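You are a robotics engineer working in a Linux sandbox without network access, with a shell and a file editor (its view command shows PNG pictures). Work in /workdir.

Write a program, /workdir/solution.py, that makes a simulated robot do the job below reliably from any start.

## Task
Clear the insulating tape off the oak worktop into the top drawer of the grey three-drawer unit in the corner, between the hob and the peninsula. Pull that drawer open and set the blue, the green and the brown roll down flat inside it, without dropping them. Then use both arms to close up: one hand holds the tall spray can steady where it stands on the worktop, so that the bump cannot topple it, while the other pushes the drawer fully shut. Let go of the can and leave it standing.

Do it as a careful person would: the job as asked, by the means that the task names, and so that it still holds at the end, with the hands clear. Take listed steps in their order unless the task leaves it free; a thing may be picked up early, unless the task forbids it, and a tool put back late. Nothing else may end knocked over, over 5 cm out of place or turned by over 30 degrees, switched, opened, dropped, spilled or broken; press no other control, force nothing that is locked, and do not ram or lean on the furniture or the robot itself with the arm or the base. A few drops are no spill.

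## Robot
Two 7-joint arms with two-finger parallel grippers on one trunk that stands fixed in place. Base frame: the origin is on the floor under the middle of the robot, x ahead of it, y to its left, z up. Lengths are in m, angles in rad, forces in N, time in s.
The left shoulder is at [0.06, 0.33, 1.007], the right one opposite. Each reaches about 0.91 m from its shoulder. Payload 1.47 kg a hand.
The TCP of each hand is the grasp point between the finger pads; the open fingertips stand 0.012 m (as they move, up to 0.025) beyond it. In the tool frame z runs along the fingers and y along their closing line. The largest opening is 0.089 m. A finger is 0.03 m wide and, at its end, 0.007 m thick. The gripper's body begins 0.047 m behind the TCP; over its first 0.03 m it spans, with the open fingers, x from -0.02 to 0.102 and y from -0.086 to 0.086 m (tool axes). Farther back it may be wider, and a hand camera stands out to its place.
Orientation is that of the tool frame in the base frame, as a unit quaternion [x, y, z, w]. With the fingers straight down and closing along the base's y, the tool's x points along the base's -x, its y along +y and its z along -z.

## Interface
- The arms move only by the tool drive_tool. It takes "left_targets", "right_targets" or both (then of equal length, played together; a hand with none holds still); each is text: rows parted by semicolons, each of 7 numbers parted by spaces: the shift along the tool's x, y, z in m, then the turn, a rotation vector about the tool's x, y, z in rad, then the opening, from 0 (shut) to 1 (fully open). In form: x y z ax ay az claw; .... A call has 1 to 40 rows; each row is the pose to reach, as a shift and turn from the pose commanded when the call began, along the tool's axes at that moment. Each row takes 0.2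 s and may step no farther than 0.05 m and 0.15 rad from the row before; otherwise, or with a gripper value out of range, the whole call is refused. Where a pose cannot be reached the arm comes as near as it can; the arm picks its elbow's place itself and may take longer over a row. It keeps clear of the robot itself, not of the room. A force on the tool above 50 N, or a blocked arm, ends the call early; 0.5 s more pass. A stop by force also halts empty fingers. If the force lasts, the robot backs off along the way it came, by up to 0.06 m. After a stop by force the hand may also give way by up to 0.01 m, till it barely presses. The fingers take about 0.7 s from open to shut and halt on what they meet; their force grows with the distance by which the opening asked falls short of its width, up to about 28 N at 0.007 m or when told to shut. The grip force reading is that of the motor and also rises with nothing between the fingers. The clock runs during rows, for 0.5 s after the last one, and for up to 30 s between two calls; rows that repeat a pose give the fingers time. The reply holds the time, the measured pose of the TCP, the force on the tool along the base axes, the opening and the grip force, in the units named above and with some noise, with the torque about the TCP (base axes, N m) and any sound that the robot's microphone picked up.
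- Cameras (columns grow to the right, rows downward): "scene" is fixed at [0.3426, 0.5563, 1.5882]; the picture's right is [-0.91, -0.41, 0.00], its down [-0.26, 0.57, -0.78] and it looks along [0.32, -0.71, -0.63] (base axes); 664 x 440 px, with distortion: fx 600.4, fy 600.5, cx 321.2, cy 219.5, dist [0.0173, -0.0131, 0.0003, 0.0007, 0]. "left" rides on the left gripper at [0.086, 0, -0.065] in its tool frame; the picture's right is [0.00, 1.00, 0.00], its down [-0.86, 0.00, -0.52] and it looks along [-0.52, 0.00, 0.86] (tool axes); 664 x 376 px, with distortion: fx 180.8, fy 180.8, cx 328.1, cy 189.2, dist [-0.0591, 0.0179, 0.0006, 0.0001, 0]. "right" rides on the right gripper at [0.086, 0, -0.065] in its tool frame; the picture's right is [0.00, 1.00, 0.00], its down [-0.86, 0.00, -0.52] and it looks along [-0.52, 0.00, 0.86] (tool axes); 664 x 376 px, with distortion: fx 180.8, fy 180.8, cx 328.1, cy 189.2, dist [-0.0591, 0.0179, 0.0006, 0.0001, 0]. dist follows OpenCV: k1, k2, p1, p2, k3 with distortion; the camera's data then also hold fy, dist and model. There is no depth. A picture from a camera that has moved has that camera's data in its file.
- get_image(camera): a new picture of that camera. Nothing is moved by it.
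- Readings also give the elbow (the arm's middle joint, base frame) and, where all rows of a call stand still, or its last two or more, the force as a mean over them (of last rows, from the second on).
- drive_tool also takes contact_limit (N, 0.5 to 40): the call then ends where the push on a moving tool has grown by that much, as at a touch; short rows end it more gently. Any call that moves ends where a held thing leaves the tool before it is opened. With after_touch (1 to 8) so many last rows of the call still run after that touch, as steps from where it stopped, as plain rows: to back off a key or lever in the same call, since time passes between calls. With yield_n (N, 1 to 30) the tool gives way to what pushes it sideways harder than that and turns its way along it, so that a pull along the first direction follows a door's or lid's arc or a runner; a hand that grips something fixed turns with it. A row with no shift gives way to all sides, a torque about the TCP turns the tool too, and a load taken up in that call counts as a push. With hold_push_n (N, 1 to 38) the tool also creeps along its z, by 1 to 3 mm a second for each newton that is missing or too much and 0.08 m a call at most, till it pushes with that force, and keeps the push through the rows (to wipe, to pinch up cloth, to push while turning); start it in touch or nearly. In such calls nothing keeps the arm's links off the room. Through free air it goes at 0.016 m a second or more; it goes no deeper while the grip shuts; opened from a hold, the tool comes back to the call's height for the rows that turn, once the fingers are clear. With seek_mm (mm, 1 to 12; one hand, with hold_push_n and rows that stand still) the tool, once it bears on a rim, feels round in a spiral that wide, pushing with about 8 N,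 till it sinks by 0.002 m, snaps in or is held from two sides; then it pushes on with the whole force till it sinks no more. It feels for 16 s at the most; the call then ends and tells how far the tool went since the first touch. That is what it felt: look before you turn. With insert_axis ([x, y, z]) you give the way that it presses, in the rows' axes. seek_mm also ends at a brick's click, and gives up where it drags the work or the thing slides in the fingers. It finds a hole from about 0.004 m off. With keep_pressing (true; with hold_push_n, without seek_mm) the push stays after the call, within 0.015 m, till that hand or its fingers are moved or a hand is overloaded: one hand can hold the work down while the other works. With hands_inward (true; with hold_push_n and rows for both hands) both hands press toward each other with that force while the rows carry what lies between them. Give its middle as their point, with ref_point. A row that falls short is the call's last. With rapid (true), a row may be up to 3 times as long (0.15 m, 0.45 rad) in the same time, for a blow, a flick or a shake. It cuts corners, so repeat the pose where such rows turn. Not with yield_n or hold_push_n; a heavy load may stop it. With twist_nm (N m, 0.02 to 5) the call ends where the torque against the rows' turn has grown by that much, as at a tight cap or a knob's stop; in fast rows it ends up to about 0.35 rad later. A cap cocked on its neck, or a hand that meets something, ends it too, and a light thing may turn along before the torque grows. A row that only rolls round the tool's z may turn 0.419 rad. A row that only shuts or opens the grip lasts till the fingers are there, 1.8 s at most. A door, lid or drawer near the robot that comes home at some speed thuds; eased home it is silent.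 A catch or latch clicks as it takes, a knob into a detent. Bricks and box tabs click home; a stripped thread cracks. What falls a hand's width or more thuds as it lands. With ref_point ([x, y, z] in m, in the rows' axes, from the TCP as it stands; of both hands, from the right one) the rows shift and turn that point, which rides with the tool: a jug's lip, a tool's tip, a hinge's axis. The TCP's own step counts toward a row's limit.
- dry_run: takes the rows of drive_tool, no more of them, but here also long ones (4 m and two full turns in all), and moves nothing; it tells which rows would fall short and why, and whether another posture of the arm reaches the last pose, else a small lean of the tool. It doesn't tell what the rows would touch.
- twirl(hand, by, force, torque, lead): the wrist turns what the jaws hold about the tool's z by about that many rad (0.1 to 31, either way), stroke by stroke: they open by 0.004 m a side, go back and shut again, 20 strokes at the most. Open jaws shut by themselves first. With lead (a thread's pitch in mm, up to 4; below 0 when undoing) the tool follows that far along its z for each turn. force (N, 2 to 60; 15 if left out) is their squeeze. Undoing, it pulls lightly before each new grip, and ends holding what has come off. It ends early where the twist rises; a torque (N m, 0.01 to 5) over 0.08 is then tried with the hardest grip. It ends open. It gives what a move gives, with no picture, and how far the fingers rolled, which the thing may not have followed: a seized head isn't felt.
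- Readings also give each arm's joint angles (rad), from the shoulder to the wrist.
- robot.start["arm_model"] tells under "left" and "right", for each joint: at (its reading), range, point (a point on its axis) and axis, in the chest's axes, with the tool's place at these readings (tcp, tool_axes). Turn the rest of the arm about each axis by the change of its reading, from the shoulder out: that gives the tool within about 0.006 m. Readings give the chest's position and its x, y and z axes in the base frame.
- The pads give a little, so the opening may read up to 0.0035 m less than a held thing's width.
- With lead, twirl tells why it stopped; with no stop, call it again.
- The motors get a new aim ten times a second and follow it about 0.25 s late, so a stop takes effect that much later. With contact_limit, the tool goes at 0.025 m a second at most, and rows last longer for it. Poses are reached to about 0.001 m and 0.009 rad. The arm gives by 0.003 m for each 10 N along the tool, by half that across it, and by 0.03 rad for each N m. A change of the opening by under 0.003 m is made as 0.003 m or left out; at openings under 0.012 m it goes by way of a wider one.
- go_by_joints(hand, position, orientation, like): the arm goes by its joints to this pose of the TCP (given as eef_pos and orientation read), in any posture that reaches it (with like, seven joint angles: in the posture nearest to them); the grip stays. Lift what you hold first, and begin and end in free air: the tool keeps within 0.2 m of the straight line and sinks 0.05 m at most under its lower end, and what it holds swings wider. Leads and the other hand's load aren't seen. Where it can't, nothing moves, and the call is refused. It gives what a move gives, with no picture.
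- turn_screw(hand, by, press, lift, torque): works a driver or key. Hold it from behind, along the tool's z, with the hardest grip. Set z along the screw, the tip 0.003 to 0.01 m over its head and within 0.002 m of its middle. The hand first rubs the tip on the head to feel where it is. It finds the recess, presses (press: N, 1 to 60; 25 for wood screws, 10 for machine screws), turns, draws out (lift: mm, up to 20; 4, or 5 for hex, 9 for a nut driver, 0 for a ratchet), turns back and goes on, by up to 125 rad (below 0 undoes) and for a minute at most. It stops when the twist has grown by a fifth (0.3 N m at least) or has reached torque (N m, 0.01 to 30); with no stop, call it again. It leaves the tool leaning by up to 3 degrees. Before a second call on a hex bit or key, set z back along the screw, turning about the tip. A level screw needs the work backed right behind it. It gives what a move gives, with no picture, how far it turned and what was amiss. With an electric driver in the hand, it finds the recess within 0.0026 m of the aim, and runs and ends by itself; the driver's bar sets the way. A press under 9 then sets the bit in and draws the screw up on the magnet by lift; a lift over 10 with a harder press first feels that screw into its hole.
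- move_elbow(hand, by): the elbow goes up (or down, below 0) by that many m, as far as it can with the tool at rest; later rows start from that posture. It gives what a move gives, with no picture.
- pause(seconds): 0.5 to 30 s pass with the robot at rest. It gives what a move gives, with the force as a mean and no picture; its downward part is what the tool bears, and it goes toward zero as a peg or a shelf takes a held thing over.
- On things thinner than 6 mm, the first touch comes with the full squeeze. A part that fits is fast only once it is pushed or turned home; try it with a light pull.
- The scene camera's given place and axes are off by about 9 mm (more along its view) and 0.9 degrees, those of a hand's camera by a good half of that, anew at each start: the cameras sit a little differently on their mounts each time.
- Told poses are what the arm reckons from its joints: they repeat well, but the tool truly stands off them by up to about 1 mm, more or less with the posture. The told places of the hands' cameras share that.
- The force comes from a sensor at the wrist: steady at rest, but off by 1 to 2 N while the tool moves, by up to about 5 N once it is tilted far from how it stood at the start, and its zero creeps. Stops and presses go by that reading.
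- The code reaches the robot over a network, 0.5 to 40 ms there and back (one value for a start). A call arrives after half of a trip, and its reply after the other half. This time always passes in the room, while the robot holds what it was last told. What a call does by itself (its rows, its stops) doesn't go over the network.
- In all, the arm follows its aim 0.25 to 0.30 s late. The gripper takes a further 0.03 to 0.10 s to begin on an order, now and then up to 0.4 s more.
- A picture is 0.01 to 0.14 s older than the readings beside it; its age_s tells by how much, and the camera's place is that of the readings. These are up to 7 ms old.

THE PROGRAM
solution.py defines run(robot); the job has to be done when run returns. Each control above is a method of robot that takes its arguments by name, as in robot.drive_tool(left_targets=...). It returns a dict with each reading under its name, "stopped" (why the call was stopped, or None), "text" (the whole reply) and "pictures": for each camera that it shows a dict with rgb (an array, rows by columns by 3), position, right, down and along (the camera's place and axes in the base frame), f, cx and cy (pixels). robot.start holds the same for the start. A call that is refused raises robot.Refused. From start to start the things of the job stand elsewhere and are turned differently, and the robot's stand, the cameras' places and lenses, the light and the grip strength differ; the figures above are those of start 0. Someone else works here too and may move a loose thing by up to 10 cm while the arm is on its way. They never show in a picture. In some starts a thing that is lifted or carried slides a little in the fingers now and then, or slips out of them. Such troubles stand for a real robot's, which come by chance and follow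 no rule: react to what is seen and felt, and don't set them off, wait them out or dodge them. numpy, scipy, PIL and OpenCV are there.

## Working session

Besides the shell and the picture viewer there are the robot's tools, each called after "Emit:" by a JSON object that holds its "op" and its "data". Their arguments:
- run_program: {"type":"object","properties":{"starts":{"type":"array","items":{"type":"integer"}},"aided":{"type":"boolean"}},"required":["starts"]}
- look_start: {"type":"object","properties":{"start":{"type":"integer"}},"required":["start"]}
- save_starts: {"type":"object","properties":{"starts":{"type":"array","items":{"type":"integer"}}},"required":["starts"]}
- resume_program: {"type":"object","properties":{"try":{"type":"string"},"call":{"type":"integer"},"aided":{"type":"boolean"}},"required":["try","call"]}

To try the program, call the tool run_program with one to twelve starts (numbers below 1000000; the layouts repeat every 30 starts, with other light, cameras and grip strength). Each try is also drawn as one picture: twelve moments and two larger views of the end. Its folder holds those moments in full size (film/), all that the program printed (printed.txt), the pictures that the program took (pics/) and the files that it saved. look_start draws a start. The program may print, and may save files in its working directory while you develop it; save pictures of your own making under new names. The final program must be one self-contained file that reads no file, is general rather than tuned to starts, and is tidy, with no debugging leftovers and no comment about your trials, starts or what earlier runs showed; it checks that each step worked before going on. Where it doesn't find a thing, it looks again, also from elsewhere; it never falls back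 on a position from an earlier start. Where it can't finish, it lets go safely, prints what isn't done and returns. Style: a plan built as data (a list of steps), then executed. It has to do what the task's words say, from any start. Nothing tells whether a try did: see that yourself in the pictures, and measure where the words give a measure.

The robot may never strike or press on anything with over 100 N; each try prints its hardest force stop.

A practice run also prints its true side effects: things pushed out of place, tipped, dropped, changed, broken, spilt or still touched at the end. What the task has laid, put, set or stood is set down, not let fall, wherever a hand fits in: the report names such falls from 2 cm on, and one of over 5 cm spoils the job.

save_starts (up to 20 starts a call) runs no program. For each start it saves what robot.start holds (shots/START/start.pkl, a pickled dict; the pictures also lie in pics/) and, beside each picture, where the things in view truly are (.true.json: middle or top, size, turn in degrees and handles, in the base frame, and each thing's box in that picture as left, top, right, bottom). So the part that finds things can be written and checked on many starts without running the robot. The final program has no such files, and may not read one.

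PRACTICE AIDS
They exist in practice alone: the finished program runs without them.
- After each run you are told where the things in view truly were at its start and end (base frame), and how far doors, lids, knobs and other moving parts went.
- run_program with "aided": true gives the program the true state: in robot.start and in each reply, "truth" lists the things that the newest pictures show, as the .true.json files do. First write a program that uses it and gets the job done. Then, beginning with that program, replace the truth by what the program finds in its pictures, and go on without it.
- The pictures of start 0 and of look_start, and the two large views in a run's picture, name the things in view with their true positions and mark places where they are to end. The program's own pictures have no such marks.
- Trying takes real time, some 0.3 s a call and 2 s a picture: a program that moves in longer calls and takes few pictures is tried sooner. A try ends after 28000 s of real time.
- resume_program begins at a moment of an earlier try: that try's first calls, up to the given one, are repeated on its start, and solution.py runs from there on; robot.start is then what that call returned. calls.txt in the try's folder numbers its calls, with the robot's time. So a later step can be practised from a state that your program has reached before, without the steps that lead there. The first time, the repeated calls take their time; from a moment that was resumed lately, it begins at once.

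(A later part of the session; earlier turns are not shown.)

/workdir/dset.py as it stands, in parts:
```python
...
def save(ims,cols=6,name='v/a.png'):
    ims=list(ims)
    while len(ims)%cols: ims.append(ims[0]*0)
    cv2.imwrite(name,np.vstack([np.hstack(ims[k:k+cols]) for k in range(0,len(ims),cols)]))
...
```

```bash
cd /workdir && sed -n 1101,1673p final.py
```

```text
        self.laid = set()   # the rolls that were set down on the drawer's floor
        self.holder = None  # the hand on the can, and its way back

    def uniform(self, low, high, count):
        return self.rng.uniform(low, high, count)

    def enter(self, options, tries=6):
        """Go to where the best option that can be got to begins, and return that option."""
        body = self.body
        for option in sorted(options, key=lambda option: option.cost)[:tries]:
            if body.travel(option.hand, option.q, option.legs[0].width) and body.can_follow(option.hand, option.legs):
                return option
        return None

    # Looking

    def view_options(self, hand, places, target, cost):
        """Poses that have the hand's camera at one of the places and a point in sight, clear of the fingers."""
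        count, sight = len(places), target - places
        slant = np.arccos(-sight[:, 2] / length(sight))
        spin = self.uniform(-1, 1, count) * np.where(slant < 0.6, np.pi, 0.5)
        R = attitude(np.arctan2(sight[:, 1], sight[:, 0]), slant, spin)
        R = R @ Rotation.from_rotvec(self.uniform(0.15, 0.45, (count, 1)) * (0, 1, 0)).as_matrix()
        return self.body.options(hand, [Leg(places - R @ HAND_CAMERA, R, FULL_OPENING)], cost)

    def park(self, hand):
        """Draw a hand back, high beside its shoulder, with the worktop in its camera's sight."""
        arm, count = self.body.arms[hand], 600
        if hand in self.parked and length(self.body.pose(hand)[0] - self.parked[hand]) < 0.01:
            return
        heading = arm.side * self.uniform(0.0, 1.1, count)
        places = arm.shoulder + self.uniform(0.15, 0.32, (count, 1)) * level(heading)
        places += self.uniform(0.26, 0.4, (count, 1)) * UP
        target = self.room.point(0.1, 0.1, WORKTOP_TOP)
        if not self.enter(self.view_options(hand, places, target, np.abs(heading - arm.side * 0.7))):
            raise Trouble(f"the {hand} hand could not draw back")
        self.parked[hand] = self.body.pose(hand)[0]

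    def look_down_on(self, target, spread=0.1):
        """Look at a point from above with the nearer hand. Returns that hand, or None if neither can."""
        for hand in self.body.nearest_hands(target):
            self.park(OTHER[hand])
            places = target + self.rng.normal(0, (spread, spread, 0.03), (1500, 3)) + 0.38 * UP
            if self.enter(self.view_options(hand, places, target, 4 * length((places - target)[:, :2]))):
                self.eyes.look()
                return hand
        return None

    def seek(self, name):
        """Make sure that a thing is where it is believed to be, looking from elsewhere if need be."""
        room = self.room
        self.eyes.look()
        places = [room.point(0.18, left, WORKTOP_TOP) for left in (0.15, -0.1, 0.35)]
        if name in ROLLS and room.out:
            places.insert(0, room.point(-room.out / 2, -0.05, DRAWER_FLOOR))
        if name in room.posts:
            places.insert(0, np.r_[room.posts[name].xy, room.posts[name].bottom])
        for place in places:
            if name in self.eyes.seen:
                return
            self.look_down_on(place)
        if name not in self.eyes.seen:
            raise Trouble(f"the {TITLES[name]} was not found")

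    def find_counter(self):
        body = self.body
        for turn in (0.0, 0.8, -1.6):
            for hand in HANDS if turn else ():
                p, R = body.aims[hand]
                body.line(hand, p, about_up(turn) @ R)
            if self.eyes.find_counter():
                self.room = body.room
                return
        raise Trouble("the drawer unit was not found")

    def survey(self):
        self.look_down_on(self.room.point(0.15, 0.14, WORKTOP_TOP))
        for name in ("can", *ROLLS):
            if name not in self.room.posts:
                self.seek(name)
        self.eyes.map_worktop()

    # Opening the drawer

    def travel_wanted(self):
        """How far the drawer may come out and still keep clear of the robot's stand."""
        outs = np.arange(0.1, DRAWER_TRAVEL + 0.001, 0.005)
        front = self.room.point(PANEL_FACE - outs[:, None], np.linspace(-1, 1, 21) * PANEL_HALF_WIDTH, 0)
        fouls = ((front[..., 0] < PLATE_FRONT + 0.01) & (np.abs(front[..., 1]) < PLATE_HALF_WIDTH + 0.01)).any(1)
        return outs[~fouls].max(initial=0.1)

    def knob_options(self, hand, start=None, count=1500):
        room, wanted = self.room, self.travel_wanted()
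        R = attitude(room.heading, self.uniform(0.8, 1.35, count), np.pi * (self.rng.random(count) < 0.7))
        if start is not None:
            R = np.broadcast_to(self.body.aims[hand][1], R.shape)
        out = np.minimum(wanted, np.maximum(room.out, self.uniform(0.125, wanted + 0.1, count)))
        grip = room.point(PANEL_FACE - 0.004 - tip_reach(2 * KNOB_RADIUS, R, room.inward), 0, KNOB_HEIGHT)
        here, pulled, touch = grip - room.out * room.inward, grip - out[:, None] * room.inward, ("knob", "panel")
        legs = [Leg(here - 0.07 * room.inward, R, FULL_OPENING), Leg(here, R, 0.065, touch),
                Leg(pulled, R, 2 * KNOB_RADIUS, touch, out),
                Leg(pulled - 0.035 * R[..., 2] + 0.02 * UP, R, 0.065, touch)]
        return self.body.options(hand, legs, 4 * (wanted - out) + 0.3 * (out < wanted), start)

    def pull_knob(self):
        body, room = self.body, self.room
        for hand in ("right", "right", "left", "right", "left"):
            self.park(OTHER[hand])
            if not self.enter(self.knob_options(hand)) or not self.eyes.see_knob(hand):
                continue
            options = self.knob_options(hand, body.q(hand))
            if not options:
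                continue
            approach, grip, pull, leave = options[0].legs
            body.line(hand, grip.p - 0.025 * room.inward, grip.R)
            body.grip(hand, grip.width)
            if room.out == 0:
                # Touching the shut drawer's front tells exactly where the counter is.
                if body.line(hand, grip.p + 0.025 * room.inward, contact_limit=4):
                    body.line(hand, approach.p)
                    continue
                p, R = body.pose(hand)
                deeper = room.local(p)[0] + tip_reach(grip.width, R, room.inward) - PANEL_FACE
                self.eyes.feel_counter(deeper)
                grip = grip._replace(p=grip.p + deeper * room.inward)
            body.line(hand, grip.p, speed=0.04)
            body.grip(hand, 0, rows=5, yield_n=3)
            if body.holds(hand, KNOB_RADIUS):
                begin = body.pose(hand)[0]
                body.line(hand, begin - (pull.out - room.out) * room.inward, speed=0.06, yield_n=8)
                if body.holds(hand, KNOB_RADIUS):
                    room.out += (begin - body.pose(hand)[0]) @ room.inward
            body.grip(hand, leave.width)
            body.line(hand, body.pose(hand)[0] + leave.p - pull.p)
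            self.eyes.see_drawer()
            if room.out > 0.115:
                return
        raise Trouble("the drawer did not come open")

    def hook_options(self, hand, count=2000):
        room, wanted = self.room, self.travel_wanted()
        R = attitude(room.heading + np.pi / 2 * self.rng.integers(0, 4, count), 0.0)
        left, behind = self.uniform(-0.17, 0.17, count), PANEL_BACK + tip_reach(0.0, R, -room.inward)
        height, play = DRAWER_RIM + 0.012 + fingertip(0.0), 0.012

        def at(out, slack, rise):
            return room.point(behind - out + slack, left, height + rise)
        legs = [Leg(at(room.out, play, 0.09), R, 0.0), Leg(at(room.out, play, 0), R, 0.0),
                Leg(at(wanted, 0, 0), R, 0.0, ("panel",), wanted), Leg(at(wanted, play, 0), R, 0.0, ("panel",)),
                Leg(at(wanted, play, 0.09), R, 0.0)]
        return self.body.options(hand, legs, 2 * np.abs(left))

    def draw_wide(self):
        """Where the arm cannot follow the knob far enough, draw the drawer on from behind its front."""
        body, room = self.body, self.room
        for hand in ("right", "left", "right", "left"):
            if room.out > self.travel_wanted() - 0.02:
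                return
            self.park(OTHER[hand])
            option = self.enter(self.hook_options(hand))
            if not option:
                continue
            above, behind, pull, free, rise = option.legs
            body.line(hand, above.p, above.R)
            if body.line(hand, behind.p, contact_limit=6):
                body.line(hand, pull.p, speed=0.06)
                room.out = max(room.out, pull.out - (body.pose(hand)[0] - pull.p) @ room.inward)
                body.line(hand, body.pose(hand)[0] + free.p - pull.p)
            body.line(hand, np.r_[body.pose(hand)[0][:2], rise.p[2]])
            self.eyes.see_drawer()
        if room.out < 0.2:
            raise Trouble("the drawer could not be drawn wide enough")

    def inspect_drawer(self):
        room = self.room
        for needed in (0.92, 0.85, 0.75, 0.6):
            hand = self.look_down_on(room.point((DRAWER_FRONT - room.out) / 2, -0.02, DRAWER_FLOOR), 0.05)
            if hand and self.eyes.map_drawer(hand) > needed:
                return
        raise Trouble("there was no view into the drawer")

    # Stowing the rolls

    def grasp_options(self, name, hand, count=10000):
        post = self.room.posts[name]
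        away = post.xy - self.body.arms[hand].shoulder[:2]
        heading = np.arctan2(away[1], away[0]) + self.rng.normal(0, self.rng.choice([0.4, 2.0], count))
        tilt = self.uniform(0, 1.15, count)
        width = self.rng.choice([FULL_OPENING, 0.081, 0.075], count)
        p, R = grasp_pose(post.xy, post.bottom, heading, tilt, 0.0)
        above = p - self.uniform(0.0, 0.07, (count, 1)) * R[..., 2] + self.uniform(0.045, 0.07, (count, 1)) * UP
        legs = [Leg(above, R, width), Leg(p, R, width, (name, "worktop", "floor"))]
        if post.bottom < WORKTOP_TOP:
            legs.insert(0, Leg(above + (WORKTOP_TOP - post.bottom) * UP, R, width))
        return self.body.options(hand, legs, 1.2 * tilt ** 3 + 25 * (FULL_OPENING - width))

    def floor_spots(self, count):
        """Random places for a roll's middle on the part of the drawer's floor that stands out."""
        room, side = self.room, DRAWER_HALF_WIDTH - ROLL_RADIUS
        inward = self.uniform(DRAWER_FRONT + ROLL_RADIUS - room.out, 0.03, count)
        return room.point(inward, self.uniform(-side, side, count), DRAWER_FLOOR + ROLL_HEIGHT / 2)

    def upright_places(self, name, count=8000):
        """Spots, tool axes and gaps with which an upright hand could set a roll on the drawer's floor."""
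        spots, heading = self.floor_spots(count), self.uniform(-np.pi, np.pi, count)
        p, R = grasp_pose(spots[:, :2], DRAWER_FLOOR, heading, np.zeros(count), 0.0)
        held, gaps = ((spots[0] - p[0]) @ R[0], R[0].T), np.full(count, AMPLE)
        for rise in (0.0, 0.04, 0.08, 0.12):
            free = gaps >= 0
            if free.any():
                balls = hand_balls(p[free] + rise * UP, R[free], LOOSE, held)
                gaps[free] = np.minimum(gaps[free], self.room.gap(*balls, ("floor", name)))
        order = np.argsort(-gaps)[:(gaps >= 0).sum()]
        cells = np.round(np.c_[spots[order, :2] / 0.012, heading[order] % np.pi / 0.8])
        keep = order[np.sort(np.unique(cells, axis=0, return_index=True)[1])][:350]
        return spots[keep], R[keep], gaps[keep]

    def room_left(self, name, spots, places):
        """With a roll on each of the spots, the gap that the rolls still to come can be given."""
        others, R, gaps = places
        to_come = len(set(ROLLS) - self.laid - {name})
        if not to_come or not len(others):
            return np.full(len(spots), AMPLE)

        def gap_beside(lying):
            offset = np.einsum("jca,jab->jcb", lying - others[:, None], R)[..., :2]
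            fingers = length(np.maximum(0, np.abs(offset) - (0.015, LOOSE / 2 + 0.009)))
            return np.minimum(gaps[:, None], np.minimum(fingers, length(offset) - ROLL_RADIUS) - ROLL_RADIUS - 0.005)
        second = gap_beside(spots).T.astype(np.float32)
        if to_come == 1:
            return second.max(1)
        third = gap_beside(others).astype(np.float32)
        return np.array([np.minimum(np.minimum(row, row[:, None]), third).max() for row in second])

    def nearer_spots(self, name, places, count):
        """Random places on the worktop, and how awkward it would be to stow a roll from each."""
        room = self.room
        inward, left = self.uniform(0.06, 0.25, count), self.uniform(-0.3, 0.33, count)
        spots = room.point(inward, left, WORKTOP_TOP + ROLL_HEIGHT / 2)
        goal = places[0].mean(0) if len(places[0]) else room.origin
        shoulder = self.body.arms[self.body.nearest_hands(goal)[0]].shoulder
        cost = 15 * np.maximum(0, length((spots - shoulder)[:, :2]) - 0.62)
        for other, post in room.posts.items():
            if other != name and post.bottom == WORKTOP_TOP:
                cost += 25 * np.maximum(0, (0.2 if other == "can" else 0.12) - length(spots[:, :2] - post.xy))
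        return spots, cost

    def carry_options(self, name, hand, q, held, places, into_drawer, count=12000):
        """Ways to carry a level roll from a posture to a free spot, in the drawer or nearer on the worktop."""
        body, room, (middle, _) = self.body, self.room, held
        (p,), (R,) = body.arms[hand].pose(q[None])
        here, turn = p + R @ middle, self.uniform(-2.8, 2.8, count)
        spot, cost = (self.floor_spots(count), 0.0) if into_drawer else self.nearer_spots(name, places, count)
        cost = cost + 0.1 * np.abs(turn)

        def leg(place, turn, width, *touch):
            axes = about_up(turn) @ R
            return Leg(place - axes @ middle, axes, width, (name, *touch), held=held)

        def landing(index):
            return [leg(spot[index] + 0.03 * UP, turn[index], LOOSE),
                    leg(spot[index], turn[index], LOOSE, "floor", "worktop")]
        index = body.sift(hand, landing(slice(None))[::-1], cost)[:500]
        if not len(index):
            return []
        if into_drawer:
            left = self.room_left(name, spot[index], places)
            cost[index] += 1.5 * tightness(left) + 6 * (left < 0)

        count = 4000
        index = self.rng.choice(index, count)
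        back = self.uniform(0, 0.03, (count, 1)) * self.rng.integers(0, 2, (count, 1)) * R[:, 2] * (1, 1, 0)
        lifted = np.r_[here[:2], max(here[2], CARRY_HEIGHT)] - back
        over = np.c_[spot[index, :2] + self.rng.normal(0, 0.03 * into_drawer, (count, 2)), np.full(count, CARRY_HEIGHT)]
        share = self.uniform(0, 1, count)
        via = lifted + share[:, None] * (over - lifted) + self.rng.normal(0, 0.06, (count, 3)) * (1, 1, 0)
        via[:, 2] += 0.2 * self.uniform(0, 1, count) ** 4
        # Should the roll slip, there ought to be worktop or drawer under it.
        way = room.local(np.concatenate([np.linspace(lifted, via, 8), np.linspace(via, over, 8)]))
        safe = (way[..., 0] > 0.03) | ((np.abs(way[..., 1]) < 0.2) & (way[..., 0] > DRAWER_FRONT + 0.03 - room.out))
        cost = (cost[index] + length(via - lifted) + length(over - via) + 3 * (via[:, 2] - lifted[:, 2])
                + 2 * length((over - spot[index])[:, :2]) + 1.5 * ~safe.all(0))
        via_turn = turn[index] * np.clip(share + self.rng.normal(0, 0.3, count), 0, 1)
        legs = [leg(lifted, np.zeros(count), 2 * ROLL_RADIUS, "floor", "worktop"), leg(via, via_turn, 2 * ROLL_RADIUS),
                leg(over, turn[index], 2 * ROLL_RADIUS), *landing(index)]
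        return body.options(hand, legs, cost, q, batch=150)

    def held_pose(self, name, p, R):
        """Where a lying roll is in the frame of a tool that grips it at this pose."""
        post = self.room.posts[name]
        return (np.r_[post.xy, post.bottom + ROLL_HEIGHT / 2] - p) @ R * (1, 0, 1), R.T

    def plan_move(self, name, places, detour):
        """Grasps of a roll, each with its carry: into the drawer or else, at an extra cost, to a nearer spot."""
        moves, grasps = [], {}
        for into_drawer in (True, False):
            for hand in self.body.nearest_hands(self.room.posts[name].xy):
                if hand not in grasps:
                    self.park(OTHER[hand])
                    found = self.grasp_options(name, hand)
                    grasps[hand] = found[:2] + found[2::max(1, len(found) // 4)]
                for grasp in grasps[hand]:
                    held = self.held_pose(name, *grasp.legs[-1][:2])
                    for carry in self.carry_options(name, hand, grasp.q_end, held, places, into_drawer)[:1]:
                        cost = grasp.cost + carry.cost + (0.0 if into_drawer else detour)
                        moves.append(grasp._replace(cost=cost, then=carry))
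                    if len(moves) > 1 and min(move.cost for move in moves) < CHEAP_MOVE:
                        return moves
        return moves

    def pick(self, name, move):
        """Go down round a roll, watching it, and grip it. If that fails, the hand comes up again empty."""
        body, room, hand = self.body, self.room, move.hand
        planned = room.posts[name].xy
        self.eyes.look()
        shift = np.r_[room.posts[name].xy - planned, 0]
        legs = shifted(move.legs, shift)
        if name not in self.eyes.seen or length(shift) > 0.03 or not body.can_follow(hand, legs):
            return False
        body.line(hand, legs[0].p, legs[0].R)
        if all(body.line(hand, leg.p, contact_limit=5) for leg in legs[1:]):
            self.eyes.look()
            rest = np.r_[room.posts[name].xy - planned, 0] - shift
            if name in self.eyes.seen and length(rest) < 0.012:
                if length(rest) > 0.003:
                    body.line(hand, legs[-1].p + rest, contact_limit=5)
                body.grip(hand, 0)
                if body.holds(hand, ROLL_RADIUS):
                    body.held[hand] = self.held_pose(name, *body.pose(hand))
                    self.eyes.forget(name)
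                    return True
                body.grip(hand, legs[-1].width)
        for leg in legs[-2::-1]:
            body.line(hand, np.r_[body.pose(hand)[0][:2], leg.p[2]] if leg is legs[-2] else leg.p)
        return False

    def set_down(self, name, carry):
        """Carry the held roll and set it down by touch. If something is in the way, it comes back up with it."""
        body, hand = self.body, carry.hand
        lift, via, over, low, spot = carry.legs
        for leg in (lift, via, over):
            if not body.line(hand, leg.p, leg.R, speed=0.08) or not body.holds(hand, ROLL_RADIUS):
                return False
            if leg is not via and self.eyes.see_held(hand, name):
                return False
        if body.line(hand, low.p, contact_limit=6) and not body.line(hand, spot.p - 0.03 * UP, contact_limit=4):
            p, R = body.pose(hand)
            if body.holds(hand, ROLL_RADIUS) and p[2] - spot.p[2] < 0.014:
                middle = p + R @ body.held[hand][0]
                body.grip(hand, LOOSE)
                body.held[hand] = None
                self.eyes.expect(name, middle[:2], DRAWER_FLOOR if middle[2] < WORKTOP_TOP else WORKTOP_TOP)
                body.line(hand, low.p, speed=0.05)
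                body.line(hand, over.p, speed=0.08)
                return True
        if body.pose(hand)[0][2] < low.p[2]:
            body.line(hand, low.p, speed=0.05)
        body.line(hand, over.p, speed=0.08)
        return False

    def carry(self, name, move, places):
        """Bring the held roll to where the move was to take it, or to the next best place."""
        body, hand, planned = self.body, move.hand, move.then
        into_drawer = planned.legs[-1].p[2] < WORKTOP_TOP
        for attempt in range(6):
            if not body.holds(hand, ROLL_RADIUS):
                body.held[hand] = None
                return
            options = self.carry_options(name, hand, body.q(hand), body.held[hand], places, into_drawer and attempt < 4)
            if attempt == 0 and body.can_follow(hand, planned.legs):
                options = sorted(options + [planned._replace(cost=planned.cost + 0.3)], key=lambda option: option.cost)
            options = options or self.carry_options(name, hand, body.q(hand), body.held[hand], places, False)
            if options and self.set_down(name, options[0]):
                if self.room.posts[name].bottom == DRAWER_FLOOR:
                    self.laid.add(name)
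                return
        self.lay_down(hand)

    def lay_down(self, hand):
        """Lower what a hand holds till it rests on something, and let go of it there."""
        body = self.body
        p = body.pose(hand)[0]
        body.line(hand, np.r_[p[:2], DRAWER_FLOOR], contact_limit=4)
        body.grip(hand, LOOSE)
        body.held[hand] = None
        body.line(hand, np.r_[p[:2], max(p[2], CARRY_HEIGHT + 0.03)], speed=0.08)

    def lies_in_drawer(self, name):
        """Whether a roll was last seen on the drawer's floor, beside the other things there and not on them."""
        post = self.room.posts.get(name)
        return post is not None and post.bottom == DRAWER_FLOOR and all(
            length(other.xy - post.xy) > other.radius + ROLL_RADIUS - 0.008
            for other in self.room.posts.values() if other is not post and other.bottom == DRAWER_FLOOR)

    def stow(self, name, last_chance):
        """Set a roll down in the drawer. One that cannot be got at now is left for a last chance."""
        detour, fruitless = 2.5, 0
        for _ in range(12):
            self.seek(name)
            if not self.lies_in_drawer(name):
                self.laid.discard(name)
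            if name in self.laid:
                return
            places = self.upright_places(name)
            move = self.enter(self.plan_move(name, places, detour))
            if not move:
                fruitless += 1
                if fruitless == 2:
                    break
                post = self.room.posts[name]
                self.look_down_on(np.r_[post.xy, post.bottom])
            elif self.pick(name, move):
                self.carry(name, move, places)
                detour += 2.5 * (move.then.legs[-1].p[2] > WORKTOP_TOP)
        if self.lies_in_drawer(name):
            self.laid.add(name)
        elif last_chance:
            raise Trouble(f"the {TITLES[name]} could not be put in the drawer")

    def check_rolls(self):
        for hand in HANDS:
            self.park(hand)
        self.eyes.look()
        for name in ROLLS:
            if name not in self.laid or not self.lies_in_drawer(name):
                self.stow(name, last_chance=True)

    # Closing up

    def can_options(self, hand, count=6000):
        xy = self.room.posts["can"].xy
        heading, tilt = self.uniform(-np.pi, np.pi, count), self.uniform(0.7, 1.6, count)
        camera_below = self.rng.random(count) < 0.3
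        R = attitude(heading, tilt, np.pi * camera_below)
        height, run_up = self.uniform(0.075, CAN_LID - 0.018, count), self.uniform(0.09, 0.16, count)
        p = np.r_[xy, WORKTOP_TOP] + height[:, None] * UP - self.uniform(0.002, 0.008, (count, 1)) * level(heading)
        before = p - run_up[:, None] * level(heading) + self.uniform(0, 0.05, (count, 1)) * UP
        legs = [Leg(before, R, FULL_OPENING), Leg(p, R, FULL_OPENING, ("can",))]
        return self.body.options(hand, legs, 0.5 * np.abs(tilt - 1.4) + 4 * (0.16 - run_up) + camera_below)

    def close_in_on_can(self, option):
        """Come up to the can in short steps, looking at it after each. False if it is no longer there to take."""
        body, room, hand = self.body, self.room, option.hand
        planned, (front, grasp) = room.posts["can"].xy, option.legs
        shares, aim = np.linspace(0, 1, int(length(grasp.p - front.p) / 0.025) + 2), front.p
        for share in (*shares, 1.0):
            self.eyes.look((hand,) if share else CAMERAS)
            shift = np.r_[room.posts["can"].xy - planned, 0]
            lost = "can" not in self.eyes.seen and length(grasp.p - aim) > 0.05
            if lost or length(shift) > 0.025 or not (share or body.can_follow(hand, shifted(option.legs, shift))):
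                return False
            aim = front.p + share * (grasp.p - front.p)
            if not body.line(hand, aim + shift, grasp.R, speed=0.04):
                return False
        return True

    def hold_can(self):
        body = self.body
        self.eyes.forget_drawer()
        for attempt in range(7):
            self.seek("can")
            hand = ("left", "left", "left", "right")[attempt % 4]
            self.park(OTHER[hand])
            option = self.enter(self.can_options(hand))
            if not option:
                continue
            front, grasp = option.legs
            if self.close_in_on_can(option):
                body.grip(hand, 0)
                if body.holds(hand, CAN_RADIUS):
                    self.holder = (hand, front.p - grasp.p)
                    return
                body.grip(hand, FULL_OPENING)
            back = Leg(front.p, front.R, FULL_OPENING, ("can",))
            if body.can_follow(hand, [back]):
                body.line(hand, back.p, speed=0.05)
        raise Trouble("the can could not be taken hold of")

    def push_options(self, hand, count=6000):
        room = self.room
        heading, roll = room.heading + self.rng.normal(0, 0.25, count), np.pi / 2 * self.rng.integers(0, 4, count)
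        tilt_end = self.uniform(0.8, 1.4, count)
        tilt = np.where(self.rng.random(count) < 0.4, tilt_end, self.uniform(0.2, tilt_end, count))
        left, height = self.uniform(-0.2, 0.2, count), self.uniform(0.76, 0.845, count)

        def at(out, tilt, slack=0.0):
            R = attitude(heading, tilt, roll)
            tip = room.point(PANEL_FACE - out - slack, left, height)
            return tip - tip_reach(0.0, R, room.inward)[:, None] * room.inward - fingertip(0.0) * R[..., 2:, 2] * UP, R
        touch, ease = ("panel",), min(0.03, room.out)
        legs = [Leg(*at(room.out, tilt, 0.025), 0.0), Leg(*at(room.out, tilt), 0.0, touch),
                Leg(*at(ease, tilt_end), 0.0, touch, ease), Leg(*at(0.0, tilt_end), 0.0, touch, 0.0),
                Leg(*at(0.0, tilt_end, 0.06), 0.0, touch)]
        cost = 2 * np.abs(left) + 0.5 * (tilt_end - tilt) + np.abs(heading - room.heading)
        return self.body.options(hand, legs, cost)

    def push_shut(self):
        body, room = self.body, self.room
        for _ in range(4):
            hand = OTHER[self.holder[0]]
            option = self.enter(self.push_options(hand))
            if not option or not body.holds(self.holder[0], CAN_RADIUS):
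                self.release_can()
                self.hold_can()
                continue
            touch, near, home, away = option.legs[1:]
            body.line(hand, touch.p, touch.R, speed=0.04)
            body.line(hand, near.p, near.R, speed=0.06)
            for force in (12, 25, 38):
                stopped = not body.line(hand, home.p + 0.012 * room.inward, contact_limit=force)
                room.out = max(0.0, (home.p - body.pose(hand)[0]) @ room.inward)
                if stopped and room.out < 0.002:
                    break
            body.line(hand, body.pose(hand)[0] + away.p - home.p)
            self.eyes.see_drawer()
            if room.out < 0.003:
                return
        raise Trouble("the drawer is not fully shut")

    def release_can(self):
        body, (hand, back) = self.body, self.holder
        body.grip(hand, FULL_OPENING)
        if body.width(hand) < 2 * CAN_RADIUS + 0.01:
            body.grip(hand, FULL_OPENING, rows=5)
        self.holder = None
        body.line(hand, body.aims[hand][0] + back, speed=0.05)

    def withdraw(self):
        for hand in HANDS:
            self.park(hand)
        self.seek("can")

    def let_go(self):
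        """After trouble: set down or release whatever is held, and draw back if that can be done."""
        try:
            if self.holder:
                self.release_can()
            for hand in HANDS:
                if self.body.held[hand] is not None:
                    self.lay_down(hand)
                elif self.body.openings[hand] == 0 and self.body.width(hand) > 0.005:
                    self.body.grip(hand, min(FULL_OPENING, self.body.width(hand) + 0.02))
            for hand in HANDS if self.room else ():
                self.park(hand)
        except (Trouble, self.body.robot.Refused) as trouble:
            print(f"Could not draw back: {trouble}.")


PLAN = [
    ("find the drawer unit", Job.find_counter, ()),
    ("find the rolls and the can", Job.survey, ()),
    ("pull the drawer open by its knob", Job.pull_knob, ()),
    ("draw the drawer wide", Job.draw_wide, ()),
    ("look for room in the drawer", Job.inspect_drawer, ()),
    *((f"set the {name} roll in the drawer", Job.stow, (name, False)) for name in ROLLS),
    ("get every roll to lie in the drawer", Job.check_rolls, ()),
    ("hold the spray can", Job.hold_can, ()),
    ("push the drawer shut", Job.push_shut, ()),
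    ("let go of the can", Job.release_can, ()),
    ("draw both hands back and see the can standing", Job.withdraw, ()),
]


def run(robot):
    job = Job(robot)
    for number, (_, step, arguments) in enumerate(PLAN):
        try:
            step(job, *arguments)
        except Exception as trouble:  # whatever the cause, the hands have to let go safely
            job.let_go()
            print(f"Stopped: {trouble}. Not done: " + "; ".join(what for what, _, _ in PLAN[number:]) + ".")
            return
    print("Done.")
```

```bash
cd /workdir && cp final.py solution.py && python -c "import solution; print(len(solution.PLAN))" && cp final.py final_v1.py
```

```text
13
```

Emit:
{"op": "run_program", "data": {"starts": [150,151,152,153,154,155,156,157,158,159]}}

```text
start 150: the program ran to its end; ended at 279 s after 206 calls; force stops 0; side effects: none; picture: runs/024_start150/film.png
truly, at the start (base frame, m): upper corner drawer middle [0.761, -0.16, 0.756], slid to 0.0 (shut 0.0, open 0.42); blue insulating tape middle [0.799, 0.03, 0.919], turned -33.0 degrees; green insulating tape middle [0.804, -0.092, 0.919], turned -170.0 degrees; brown insulating tape middle [0.787, -0.201, 0.919], turned -166.0 degrees; spray can middle [0.734, 0.192, 0.999], turned -166.0 degrees; lid middle [0.734, 0.192, 1.083], turned -166.0 degrees
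truly, at the end (base frame, m): upper corner drawer middle [0.761, -0.16, 0.756], slid to 0.0 (shut 0.0, open 0.42); spray can middle [0.734, 0.192, 0.999], turned -166.0 degrees
truly, parts that move: upper corner drawer slides from 0 (shut) to 420 (open) mm: 0 at the start, 0 to 294.1 on the way, 0 at the end; hob zone four key slides from 0 (shut) to 2 (open) mm: -0 at the start, -0 to -0 on the way, -0 at the end; hob zone three key slides from 0 (shut) to 2 (open) mm: -0 at the start, -0 to -0 on the way, -0 at the end; hob zone two key slides from 0 (shut) to 2 (open) mm: -0 at the start, -0 to -0 on the way, -0 at the end; hob zone one key slides from 0 (shut) to 2 (open) mm: -0 at the start, -0 to -0 on the way, -0 at the end; medium corner drawer slides from 0 (shut) to 420 (open) mm: 0 at the start, 0 to 0 on the way, 0 at the end; narrow peninsula cupboard door turns from 0 (shut) to 88 (open) degrees: 0 at the start, 0 to 0 on the way, 0 at the end
Done.

start 151: the program ran to its end; ended at 264 s after 193 calls; force stops 0; side effects: none; picture: runs/024_start151/film.png
truly, at the start (base frame, m): upper corner drawer middle [0.687, 0.39, 0.756], slid to 0.0 (shut 0.0, open 0.42); blue insulating tape middle [0.549, 0.571, 0.919], turned -27.0 degrees; green insulating tape middle [0.645, 0.508, 0.919], turned -64.0 degrees; brown insulating tape middle [0.735, 0.384, 0.919], turned 106.0 degrees; spray can middle [0.392, 0.464, 0.999], turned 46.0 degrees; lid middle [0.392, 0.464, 1.083], turned 46.0 degrees
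truly, at the end (base frame, m): upper corner drawer middle [0.687, 0.39, 0.756], slid to 0.0 (shut 0.0, open 0.42); spray can middle [0.391, 0.464, 0.999], turned 47.0 degrees; lid middle [0.391, 0.464, 1.083], turned 47.0 degrees; hob zone four key middle [0.159, 0.76, 0.915], slid to -0.0 (shut 0.0, open 0.002); hob zone three key middle [0.124, 0.795, 0.915], slid to -0.0 (shut 0.0, open 0.002)
truly, parts that move: upper corner drawer slides from 0 (shut) to 420 (open) mm: 0 at the start, 0 to 263.3 on the way, 0 at the end; hob zone four key slides from 0 (shut) to 2 (open) mm: -0 at the start, -0 to -0 on the way, -0 at the end; hob zone three key slides from 0 (shut) to 2 (open) mm: -0 at the start, -0 to -0 on the way, -0 at the end; medium corner drawer slides from 0 (shut) to 420 (open) mm: 0 at the start, 0 to 0 on the way, 0 at the end; narrow peninsula cupboard door turns from 0 (shut) to 88 (open) degrees: 0 at the start, 0 to 0 on the way, 0 at the end
Done.

start 152: the program ran to its end; ended at 253 s after 189 calls; force stops 0; side effects: none; picture: runs/024_start152/film.png
truly, at the start (base frame, m): upper corner drawer middle [0.687, 0.461, 0.756], slid to 0.0 (shut 0.0, open 0.42); blue insulating tape middle [0.573, 0.632, 0.919], turned -105.0 degrees; green insulating tape middle [0.646, 0.533, 0.92], turned -135.0 degrees; brown insulating tape middle [0.769, 0.446, 0.919], turned -171.0 degrees; spray can middle [0.474, 0.521, 0.999], turned -89.0 degrees; lid middle [0.474, 0.521, 1.083], turned -89.0 degrees
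truly, at the end (base frame, m): upper corner drawer middle [0.687, 0.461, 0.756], slid to 0.0 (shut 0.0, open 0.42); spray can middle [0.474, 0.521, 0.999], turned -89.0 degrees; lid middle [0.474, 0.521, 1.083], turned -89.0 degrees
truly, parts that move: upper corner drawer slides from 0 (shut) to 420 (open) mm: 0 at the start, 0 to 264.3 on the way, 0 at the end; medium corner drawer slides from 0 (shut) to 420 (open) mm: 0 at the start, 0 to 0 on the way, 0 at the end; narrow peninsula cupboard door turns from 0 (shut) to 88 (open) degrees: 0 at the start, 0 to 0 on the way, 0 at the end; upper pan drawer slides from 0 (shut) to 420 (open) mm: 0 at the start, 0 to 0 on the way, 0 at the end
Done.

start 153: the program ran to its end; ended at 272 s after 195 calls; force stops 0; side effects: none; picture: runs/024_start153/film.png
truly, at the start (base frame, m): upper corner drawer middle [0.722, 0.355, 0.756], slid to 0.0 (shut 0.0, open 0.42); blue insulating tape middle [0.614, 0.538, 0.919], turned -118.0 degrees; green insulating tape middle [0.687, 0.46, 0.919], turned 176.0 degrees; brown insulating tape middle [0.754, 0.344, 0.919], turned 92.0 degrees; spray can middle [0.563, 0.685, 0.999], turned 67.0 degrees; lid middle [0.563, 0.685, 1.083], turned 67.0 degrees; hob zone four key middle [0.194, 0.725, 0.915], slid to -0.0 (shut 0.0, open 0.002); hob zone three key middle [0.159, 0.76, 0.915], slid to -0.0 (shut 0.0, open 0.002)
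truly, at the end (base frame, m): upper corner drawer middle [0.722, 0.355, 0.756], slid to 0.0 (shut 0.0, open 0.42); spray can middle [0.564, 0.686, 0.999], turned 68.0 degrees; lid middle [0.564, 0.686, 1.083], turned 68.0 degrees
truly, parts that move: upper corner drawer slides from 0 (shut) to 420 (open) mm: 0 at the start, 0 to 297.3 on the way, 0 at the end; hob zone four key slides from 0 (shut) to 2 (open) mm: -0 at the start, -0 to -0 on the way, -0 at the end; hob zone three key slides from 0 (shut) to 2 (open) mm: -0 at the start, -0 to -0 on the way, -0 at the end; medium corner drawer slides from 0 (shut) to 420 (open) mm: 0 at the start, 0 to 0 on the way, 0 at the end; narrow peninsula cupboard door turns from 0 (shut) to 88 (open) degrees: 0 at the start, 0 to 0 on the way, 0 at the end
Done.

start 154: the program ran to its end; ended at 264 s after 195 calls; force stops 0; side effects: none; picture: runs/024_start154/film.png
truly, at the start (base frame, m): upper corner drawer middle [0.758, 0.39, 0.756], slid to 0.0 (shut 0.0, open 0.42); blue insulating tape middle [0.632, 0.535, 0.919], turned -17.0 degrees; green insulating tape middle [0.738, 0.476, 0.919], turned -87.0 degrees; brown insulating tape middle [0.816, 0.403, 0.919], turned 99.0 degrees; spray can middle [0.573, 0.643, 0.999], turned -157.0 degrees; lid middle [0.573, 0.643, 1.083], turned -157.0 degrees
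truly, at the end (base frame, m): upper corner drawer middle [0.758, 0.39, 0.756], slid to 0.0 (shut 0.0, open 0.42); spray can middle [0.572, 0.644, 0.999], turned -157.0 degrees; lid middle [0.572, 0.644, 1.083], turned -157.0 degrees; hob zone four key middle [0.23, 0.76, 0.915], slid to -0.0 (shut 0.0, open 0.002); hob zone three key middle [0.194, 0.795, 0.915], slid to -0.0 (shut 0.0, open 0.002)
truly, parts that move: upper corner drawer slides from 0 (shut) to 420 (open) mm: 0 at the start, 0 to 298.1 on the way, 0 at the end; hob zone four key slides from 0 (shut) to 2 (open) mm: -0 at the start, -0 to -0 on the way, -0 at the end; hob zone three key slides from 0 (shut) to 2 (open) mm: -0 at the start, -0 to -0 on the way, -0 at the end; hob zone two key slides from 0 (shut) to 2 (open) mm: -0 at the start, -0 to -0 on the way, -0 at the end; hob zone one key slides from 0 (shut) to 2 (open) mm: -0 at the start, -0 to -0 on the way, -0 at the end; narrow peninsula cupboard door turns from 0 (shut) to 88 (open) degrees: 0 at the start, 0 to 0 on the way, 0 at the end; medium corner drawer slides from 0 (shut) to 420 (open) mm: 0 at the start, 0 to 0 on the way, 0 at the end
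Done.

start 155: the program ran to its end; ended at 288 s after 199 calls; force stops 0; side effects: none; picture: runs/024_start155/film.png
truly, at the start (base frame, m): upper corner drawer middle [0.811, -0.16, 0.756], slid to 0.0 (shut 0.0, open 0.42); blue insulating tape middle [0.836, 0.066, 0.919], turned -133.0 degrees; green insulating tape middle [0.861, -0.043, 0.92], turned 152.0 degrees; brown insulating tape middle [0.833, -0.21, 0.919], turned 180.0 degrees; spray can middle [0.652, -0.049, 0.999], turned 26.0 degrees; lid middle [0.652, -0.049, 1.083], turned 26.0 degrees
truly, at the end (base frame, m): upper corner drawer middle [0.811, -0.16, 0.756], slid to 0.0 (shut 0.0, open 0.42); spray can middle [0.652, -0.049, 0.999], turned 25.0 degrees
truly, parts that move: upper corner drawer slides from 0 (shut) to 420 (open) mm: 0 at the start, 0 to 293.3 on the way, 0 at the end; medium corner drawer slides from 0 (shut) to 420 (open) mm: 0 at the start, 0 to 0 on the way, 0 at the end; narrow peninsula cupboard door turns from 0 (shut) to 88 (open) degrees: 0 at the start, 0 to 0 on the way, 0 at the end; hob zone four key slides from 0 (shut) to 2 (open) mm: -0 at the start, -0 to -0 on the way, -0 at the end; hob zone three key slides from 0 (shut) to 2 (open) mm: -0 at the start, -0 to -0 on the way, -0 at the end; hob zone two key slides from 0 (shut) to 2 (open) mm: -0 at the start, -0 to -0 on the way, -0 at the end; hob zone one key slides from 0 (shut) to 2 (open) mm: -0 at the start, -0 to -0 on the way, -0 at the end
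Done.

start 156: the program ran to its end; ended at 288 s after 197 calls; force stops 0; side effects: none; picture: runs/024_start156/film.png
truly, at the start (base frame, m): upper corner drawer middle [0.687, 0.39, 0.756], slid to 0.0 (shut 0.0, open 0.42); blue insulating tape middle [0.566, 0.581, 0.919], turned -49.0 degrees; green insulating tape middle [0.626, 0.505, 0.919], turned -51.0 degrees; brown insulating tape middle [0.73, 0.398, 0.919], turned -127.0 degrees; spray can middle [0.552, 0.698, 0.999], turned -148.0 degrees; lid middle [0.552, 0.698, 1.083], turned -148.0 degrees; hob zone four key middle [0.159, 0.76, 0.915], slid to -0.0 (shut 0.0, open 0.002)
truly, at the end (base frame, m): upper corner drawer middle [0.687, 0.39, 0.756], slid to 0.0 (shut 0.0, open 0.42); spray can middle [0.552, 0.697, 0.999], turned -149.0 degrees; lid middle [0.552, 0.697, 1.083], turned -149.0 degrees
truly, parts that move: upper corner drawer slides from 0 (shut) to 420 (open) mm: 0 at the start, 0 to 269.3 on the way, 0 at the end; hob zone four key slides from 0 (shut) to 2 (open) mm: -0 at the start, -0 to -0 on the way, -0 at the end; medium corner drawer slides from 0 (shut) to 420 (open) mm: 0 at the start, 0 to 0 on the way, 0 at the end; narrow peninsula cupboard door turns from 0 (shut) to 88 (open) degrees: 0 at the start, 0 to 0 on the way, 0 at the end
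Done.

start 157: the program ran to its end; ended at 248 s after 183 calls; force stops 0; side effects: none; picture: runs/024_start157/film.png
truly, at the start (base frame, m): upper corner drawer middle [0.722, 0.425, 0.756], slid to 0.0 (shut 0.0, open 0.42); blue insulating tape middle [0.612, 0.619, 0.919], turned -18.0 degrees; green insulating tape middle [0.66, 0.523, 0.919], turned 52.0 degrees; brown insulating tape middle [0.75, 0.425, 0.919], turned -73.0 degrees; spray can middle [0.432, 0.658, 0.999], turned 146.0 degrees; lid middle [0.432, 0.658, 1.083], turned 146.0 degrees
truly, at the end (base frame, m): upper corner drawer middle [0.722, 0.425, 0.756], slid to -0.0 (shut 0.0, open 0.42); spray can middle [0.432, 0.658, 0.999], turned 145.0 degrees; lid middle [0.432, 0.658, 1.083], turned 145.0 degrees; hob zone four key middle [0.194, 0.796, 0.915], slid to -0.0 (shut 0.0, open 0.002)
truly, parts that move: upper corner drawer slides from 0 (shut) to 420 (open) mm: 0 at the start, 0 to 293 on the way, -0 at the end; hob zone four key slides from 0 (shut) to 2 (open) mm: -0 at the start, -0 to -0 on the way, -0 at the end; hob zone three key slides from 0 (shut) to 2 (open) mm: -0 at the start, -0 to -0 on the way, -0 at the end; medium corner drawer slides from 0 (shut) to 420 (open) mm: 0 at the start, 0 to 0 on the way, 0 at the end; narrow peninsula cupboard door turns from 0 (shut) to 88 (open) degrees: 0 at the start, 0 to 0 on the way, 0 at the end; hob zone two key slides from 0 (shut) to 2 (open) mm: -0 at the start, -0 to -0 on the way, -0 at the end
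Done.

start 158: the program ran to its end; ended at 268 s after 187 calls; force stops 0; side effects: none; picture: runs/024_start158/film.png
truly, at the start (base frame, m): upper corner drawer middle [0.687, 0.461, 0.756], slid to 0.0 (shut 0.0, open 0.42); blue insulating tape middle [0.543, 0.641, 0.919], turned -112.0 degrees; green insulating tape middle [0.61, 0.572, 0.919], turned -117.0 degrees; brown insulating tape middle [0.742, 0.432, 0.919], turned -174.0 degrees; spray can middle [0.614, 0.698, 0.999], turned -136.0 degrees; lid middle [0.614, 0.698, 1.083], turned -136.0 degrees
truly, at the end (base frame, m): upper corner drawer middle [0.687, 0.461, 0.756], slid to 0.0 (shut 0.0, open 0.42); spray can middle [0.614, 0.698, 0.999], turned -136.0 degrees; lid middle [0.614, 0.698, 1.083], turned -136.0 degrees
truly, parts that move: upper corner drawer slides from 0 (shut) to 420 (open) mm: 0 at the start, 0 to 263.4 on the way, 0 at the end; medium corner drawer slides from 0 (shut) to 420 (open) mm: 0 at the start, 0 to 0 on the way, 0 at the end; narrow peninsula cupboard door turns from 0 (shut) to 88 (open) degrees: 0 at the start, 0 to 0 on the way, 0 at the end
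Done.

start 159: the program ran to its end; ended at 268 s after 197 calls; force stops 0; side effects: none; picture: runs/024_start159/film.png
truly, at the start (base frame, m): upper corner drawer middle [0.793, 0.425, 0.756], slid to 0.0 (shut 0.0, open 0.42); blue insulating tape middle [0.651, 0.591, 0.919], turned 43.0 degrees; green insulating tape middle [0.745, 0.526, 0.919], turned -70.0 degrees; brown insulating tape middle [0.851, 0.405, 0.919], turned 84.0 degrees; spray can middle [0.486, 0.619, 0.999], turned 91.0 degrees; lid middle [0.486, 0.619, 1.083], turned 91.0 degrees; hob zone four key middle [0.265, 0.795, 0.915], slid to -0.0 (shut 0.0, open 0.002)
truly, at the end (base frame, m): upper corner drawer middle [0.793, 0.425, 0.756], slid to 0.0 (shut 0.0, open 0.42); spray can middle [0.487, 0.619, 0.999], turned 91.0 degrees; lid middle [0.487, 0.619, 1.083], turned 91.0 degrees
truly, parts that move: upper corner drawer slides from 0 (shut) to 420 (open) mm: 0 at the start, 0 to 298.9 on the way, 0 at the end; hob zone four key slides from 0 (shut) to 2 (open) mm: -0 at the start, -0 to -0 on the way, -0 at the end; hob zone two key slides from 0 (shut) to 2 (open) mm: -0 at the start, -0 to -0 on the way, -0 at the end; medium corner drawer slides from 0 (shut) to 420 (open) mm: 0 at the start, 0 to 0 on the way, 0 at the end; narrow peninsula cupboard door turns from 0 (shut) to 88 (open) degrees: 0 at the start, 0 to 0 on the way, 0 at the end; hob zone three key slides from 0 (shut) to 2 (open) mm: -0 at the start, -0 to -0 on the way, -0 at the end; hob zone one key slides from 0 (shut) to 2 (open) mm: -0 at the start, -0 to -0 on the way, -0 at the end
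Done.
```

```bash
cd /workdir && ls runs/024_start150 runs/024_start150/film && ls runs/024_start150/pics | wc -l && cat runs/024_start150/calls.txt | cut -c1-140 | tail -75
```

```text
runs/024_start150:
calls.txt
film
film.png
pics
printed.txt
solution.py

runs/024_start150/film:
00_0s.png
01_15s.png
02_33s.png
03_66s.png
04_85s.png
05_105s.png
06_123s.png
07_154s.png
08_179s.png
09_221s.png
10_255s.png
11_279s.png
178
132 184.9 s get_image
133 184.9 s get_image
134 187.6 s drive_tool
135 190.0 s drive_tool
136 190.0 s get_image
137 194.4 s drive_tool
138 196.7 s drive_tool
139 196.7 s get_image
140 204.8 s drive_tool
141 206.9 s drive_tool
142 207.9 s drive_tool
143 209.2 s drive_tool
144 212.1 s drive_tool
145 212.1 s get_image
146 212.2 s get_image
147 212.2 s get_image
148 213.6 s drive_tool
149 215.6 s go_by_joints
150 217.5 s go_by_joints
151 219.4 s go_by_joints
152 221.3 s go_by_joints
153 221.4 s get_image
154 221.4 s get_image
155 221.4 s get_image
156 221.8 s get_image
157 221.8 s get_image
158 221.8 s get_image
159 224.1 s go_by_joints
160 225.0 s drive_tool
161 225.0 s get_image
162 225.0 s get_image
163 225.0 s get_image
164 226.0 s drive_tool
165 226.0 s get_image
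166 227.2 s drive_tool
167 227.2 s get_image
168 228.4 s drive_tool
169 228.4 s get_image
170 229.6 s drive_tool
171 229.6 s get_image
172 230.8 s drive_tool
173 230.9 s get_image
174 232.1 s drive_tool
175 232.1 s get_image
176 233.3 s drive_tool
177 233.3 s get_image
178 234.1 s drive_tool
179 235.5 s drive_tool
180 239.5 s drive_tool
181 241.2 s go_by_joints
182 242.8 s go_by_joints
183 244.5 s go_by_joints
184 246.2 s go_by_joints
185 247.3 s go_by_joints
186 248.3 s drive_tool
187 249.6 s drive_tool
188 254.7 s drive_tool
189 257.1 s drive_tool
190 258.2 s drive_tool
191 258.2 s get_image
192 258.2 s get_image
193 258.3 s get_image
194 259.5 s drive_tool
195 262.9 s drive_tool
196 264.0 s drive_tool
197 266.0 s go_by_joints
198 269.3 s drive_tool
199 270.6 s drive_tool
200 272.6 s go_by_joints
201 274.9 s go_by_joints
202 276.4 s go_by_joints
203 278.8 s go_by_joints
204 278.8 s get_image
205 278.8 s get_image
206 278.8 s get_image
```

View /workdir/runs/024_start150/film.png

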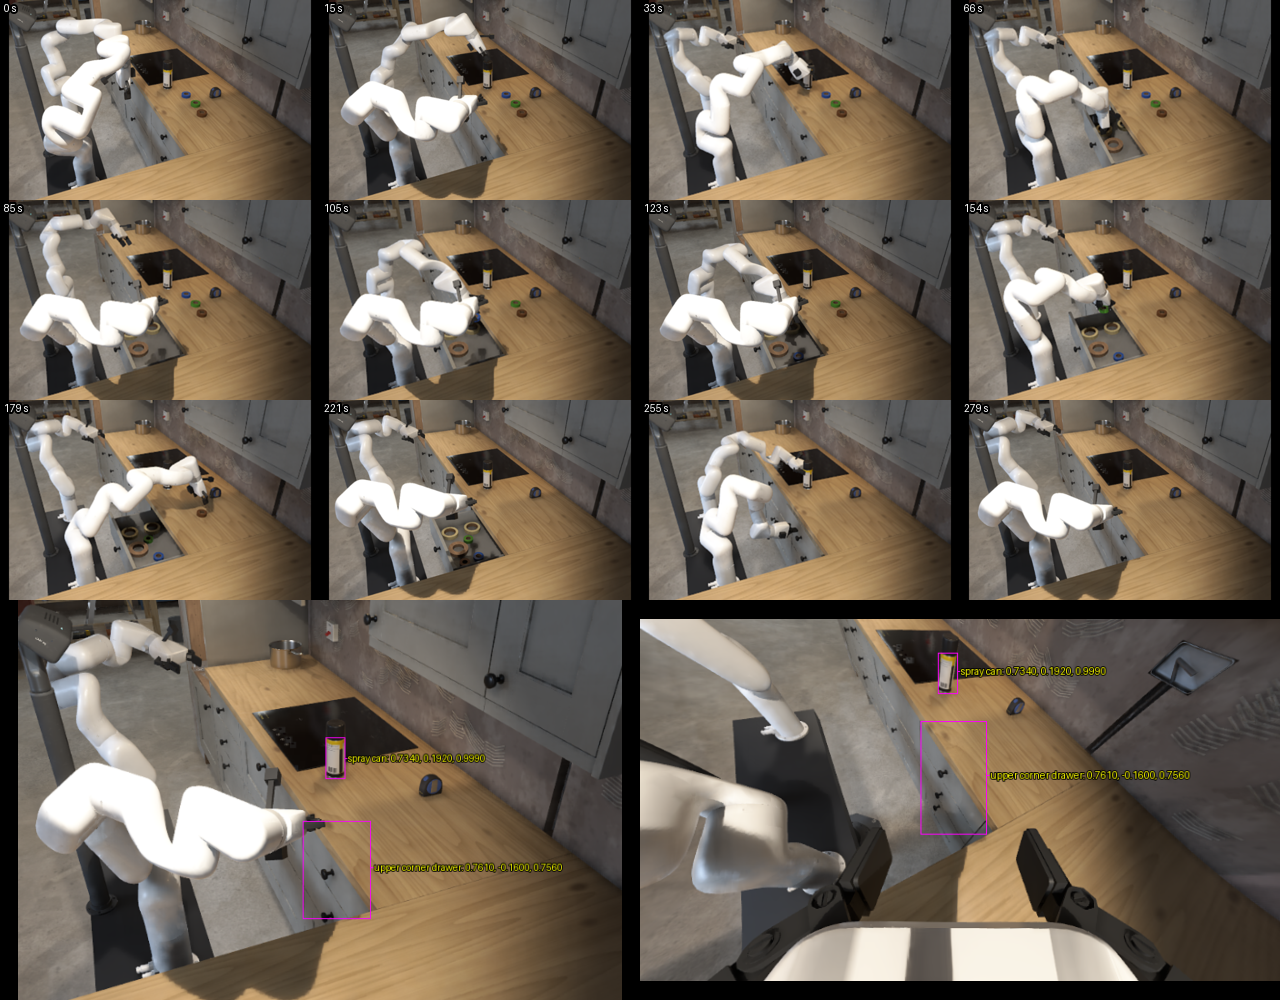

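```bash
cd /workdir && ls runs/024_start150/pics | tail -50 | tr '\n' ' '; cat runs/024_start150/pics/$(ls runs/024_start150/pics | grep json | tail -1)
```

```text
165_left.json 165_left.png 166_right.json 166_right.png 167_scene.json 167_scene.png 173_left.json 173_left.png 174_right.json 174_right.png 175_scene.json 175_scene.png 176_left.json 176_left.png 177_right.json 177_right.png 178_scene.json 178_scene.png 181_left.json 181_left.png 182_right.json 182_right.png 183_scene.json 183_scene.png 185_left.json 185_left.png 187_left.json 187_left.png 189_left.json 189_left.png 191_left.json 191_left.png 193_left.json 193_left.png 195_left.json 195_left.png 197_left.json 197_left.png 213_left.json 213_left.png 214_right.json 214_right.png 215_scene.json 215_scene.png 227_left.json 227_left.png 228_right.json 228_right.png 229_scene.json 229_scene.png {"position": [0.0368, -1.3677, 1.8586], "right": [0.9244, -0.3814, 0.0], "down": [-0.1955, -0.4739, -0.8586], "along": [0.3275, 0.7937, -0.5127], "f": 600.4, "cx": 321.2, "cy": 219.5, "fy": 600.5, "dist": [0.0173, -0.0131, 0.0003, 0.0007, 0], "model": "radial", "age_s": 0.087}
```

```bash
cd /workdir && cat > verify.py <<'EOF'
"""Montage per run: the open drawer after the last set-down (three cameras) and the moment after the push."""
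import sys, glob, json, os
import numpy as np, cv2
from PIL import Image, ImageDraw
run = sys.argv[1]
def load(f):
    return Image.open(f).convert('RGB'), json.load(open(f[:-4]+'.json'))
def proj(c, p):
    d = np.array(p) - c['position']
    x, y, z = d @ c['right'], d @ c['down'], d @ c['along']
    return c['cx'] + c['f']*x/z, c['cy'] + c['f']*y/z, z
rows = []
for d in sorted(glob.glob(f'runs/{run}_start*')):
    fs = sorted(glob.glob(d + '/pics/*.png'), key=lambda f: int(os.path.basename(f).split('_')[0]))
    trip = [fs[i-2:i+1] for i in range(2, len(fs)) if fs[i].endswith('scene.png') and fs[i-1].endswith('right.png') and fs[i-2].endswith('left.png')]
    # last: withdraw; second last: after the push; third last: in front of the can; fourth: seek can (both parked)
    pick = [trip[-4][2], trip[-4][0], trip[-4][1], trip[-2][2]]
    tiles = []
    for f in pick:
        im, c = load(f)
        tiles.append(im.resize((int(im.width*300/im.height), 300)))
    row = Image.new('RGB', (sum(t.width for t in tiles), 300))
    x = 0
    for t in tiles:
        row.paste(t, (x, 0)); x += t.width
    ImageDraw.Draw(row).text((4, 4), os.path.basename(d), fill=(255, 255, 0))
    rows.append(row)
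for k in range(0, len(rows), 4):
    part = rows[k:k+4]
    out = Image.new('RGB', (max(r.width for r in part), 300*len(part)))
    for i, r in enumerate(part): out.paste(r, (0, 300*i))
    out.save(f'v/verify_{run}_{k//4}.png'); print(f'v/verify_{run}_{k//4}.png', out.size)
EOF
python verify.py 024
```

```text
v/verify_024_0.png (1962, 1200)
v/verify_024_1.png (1962, 1200)
v/verify_024_2.png (1962, 600)
```

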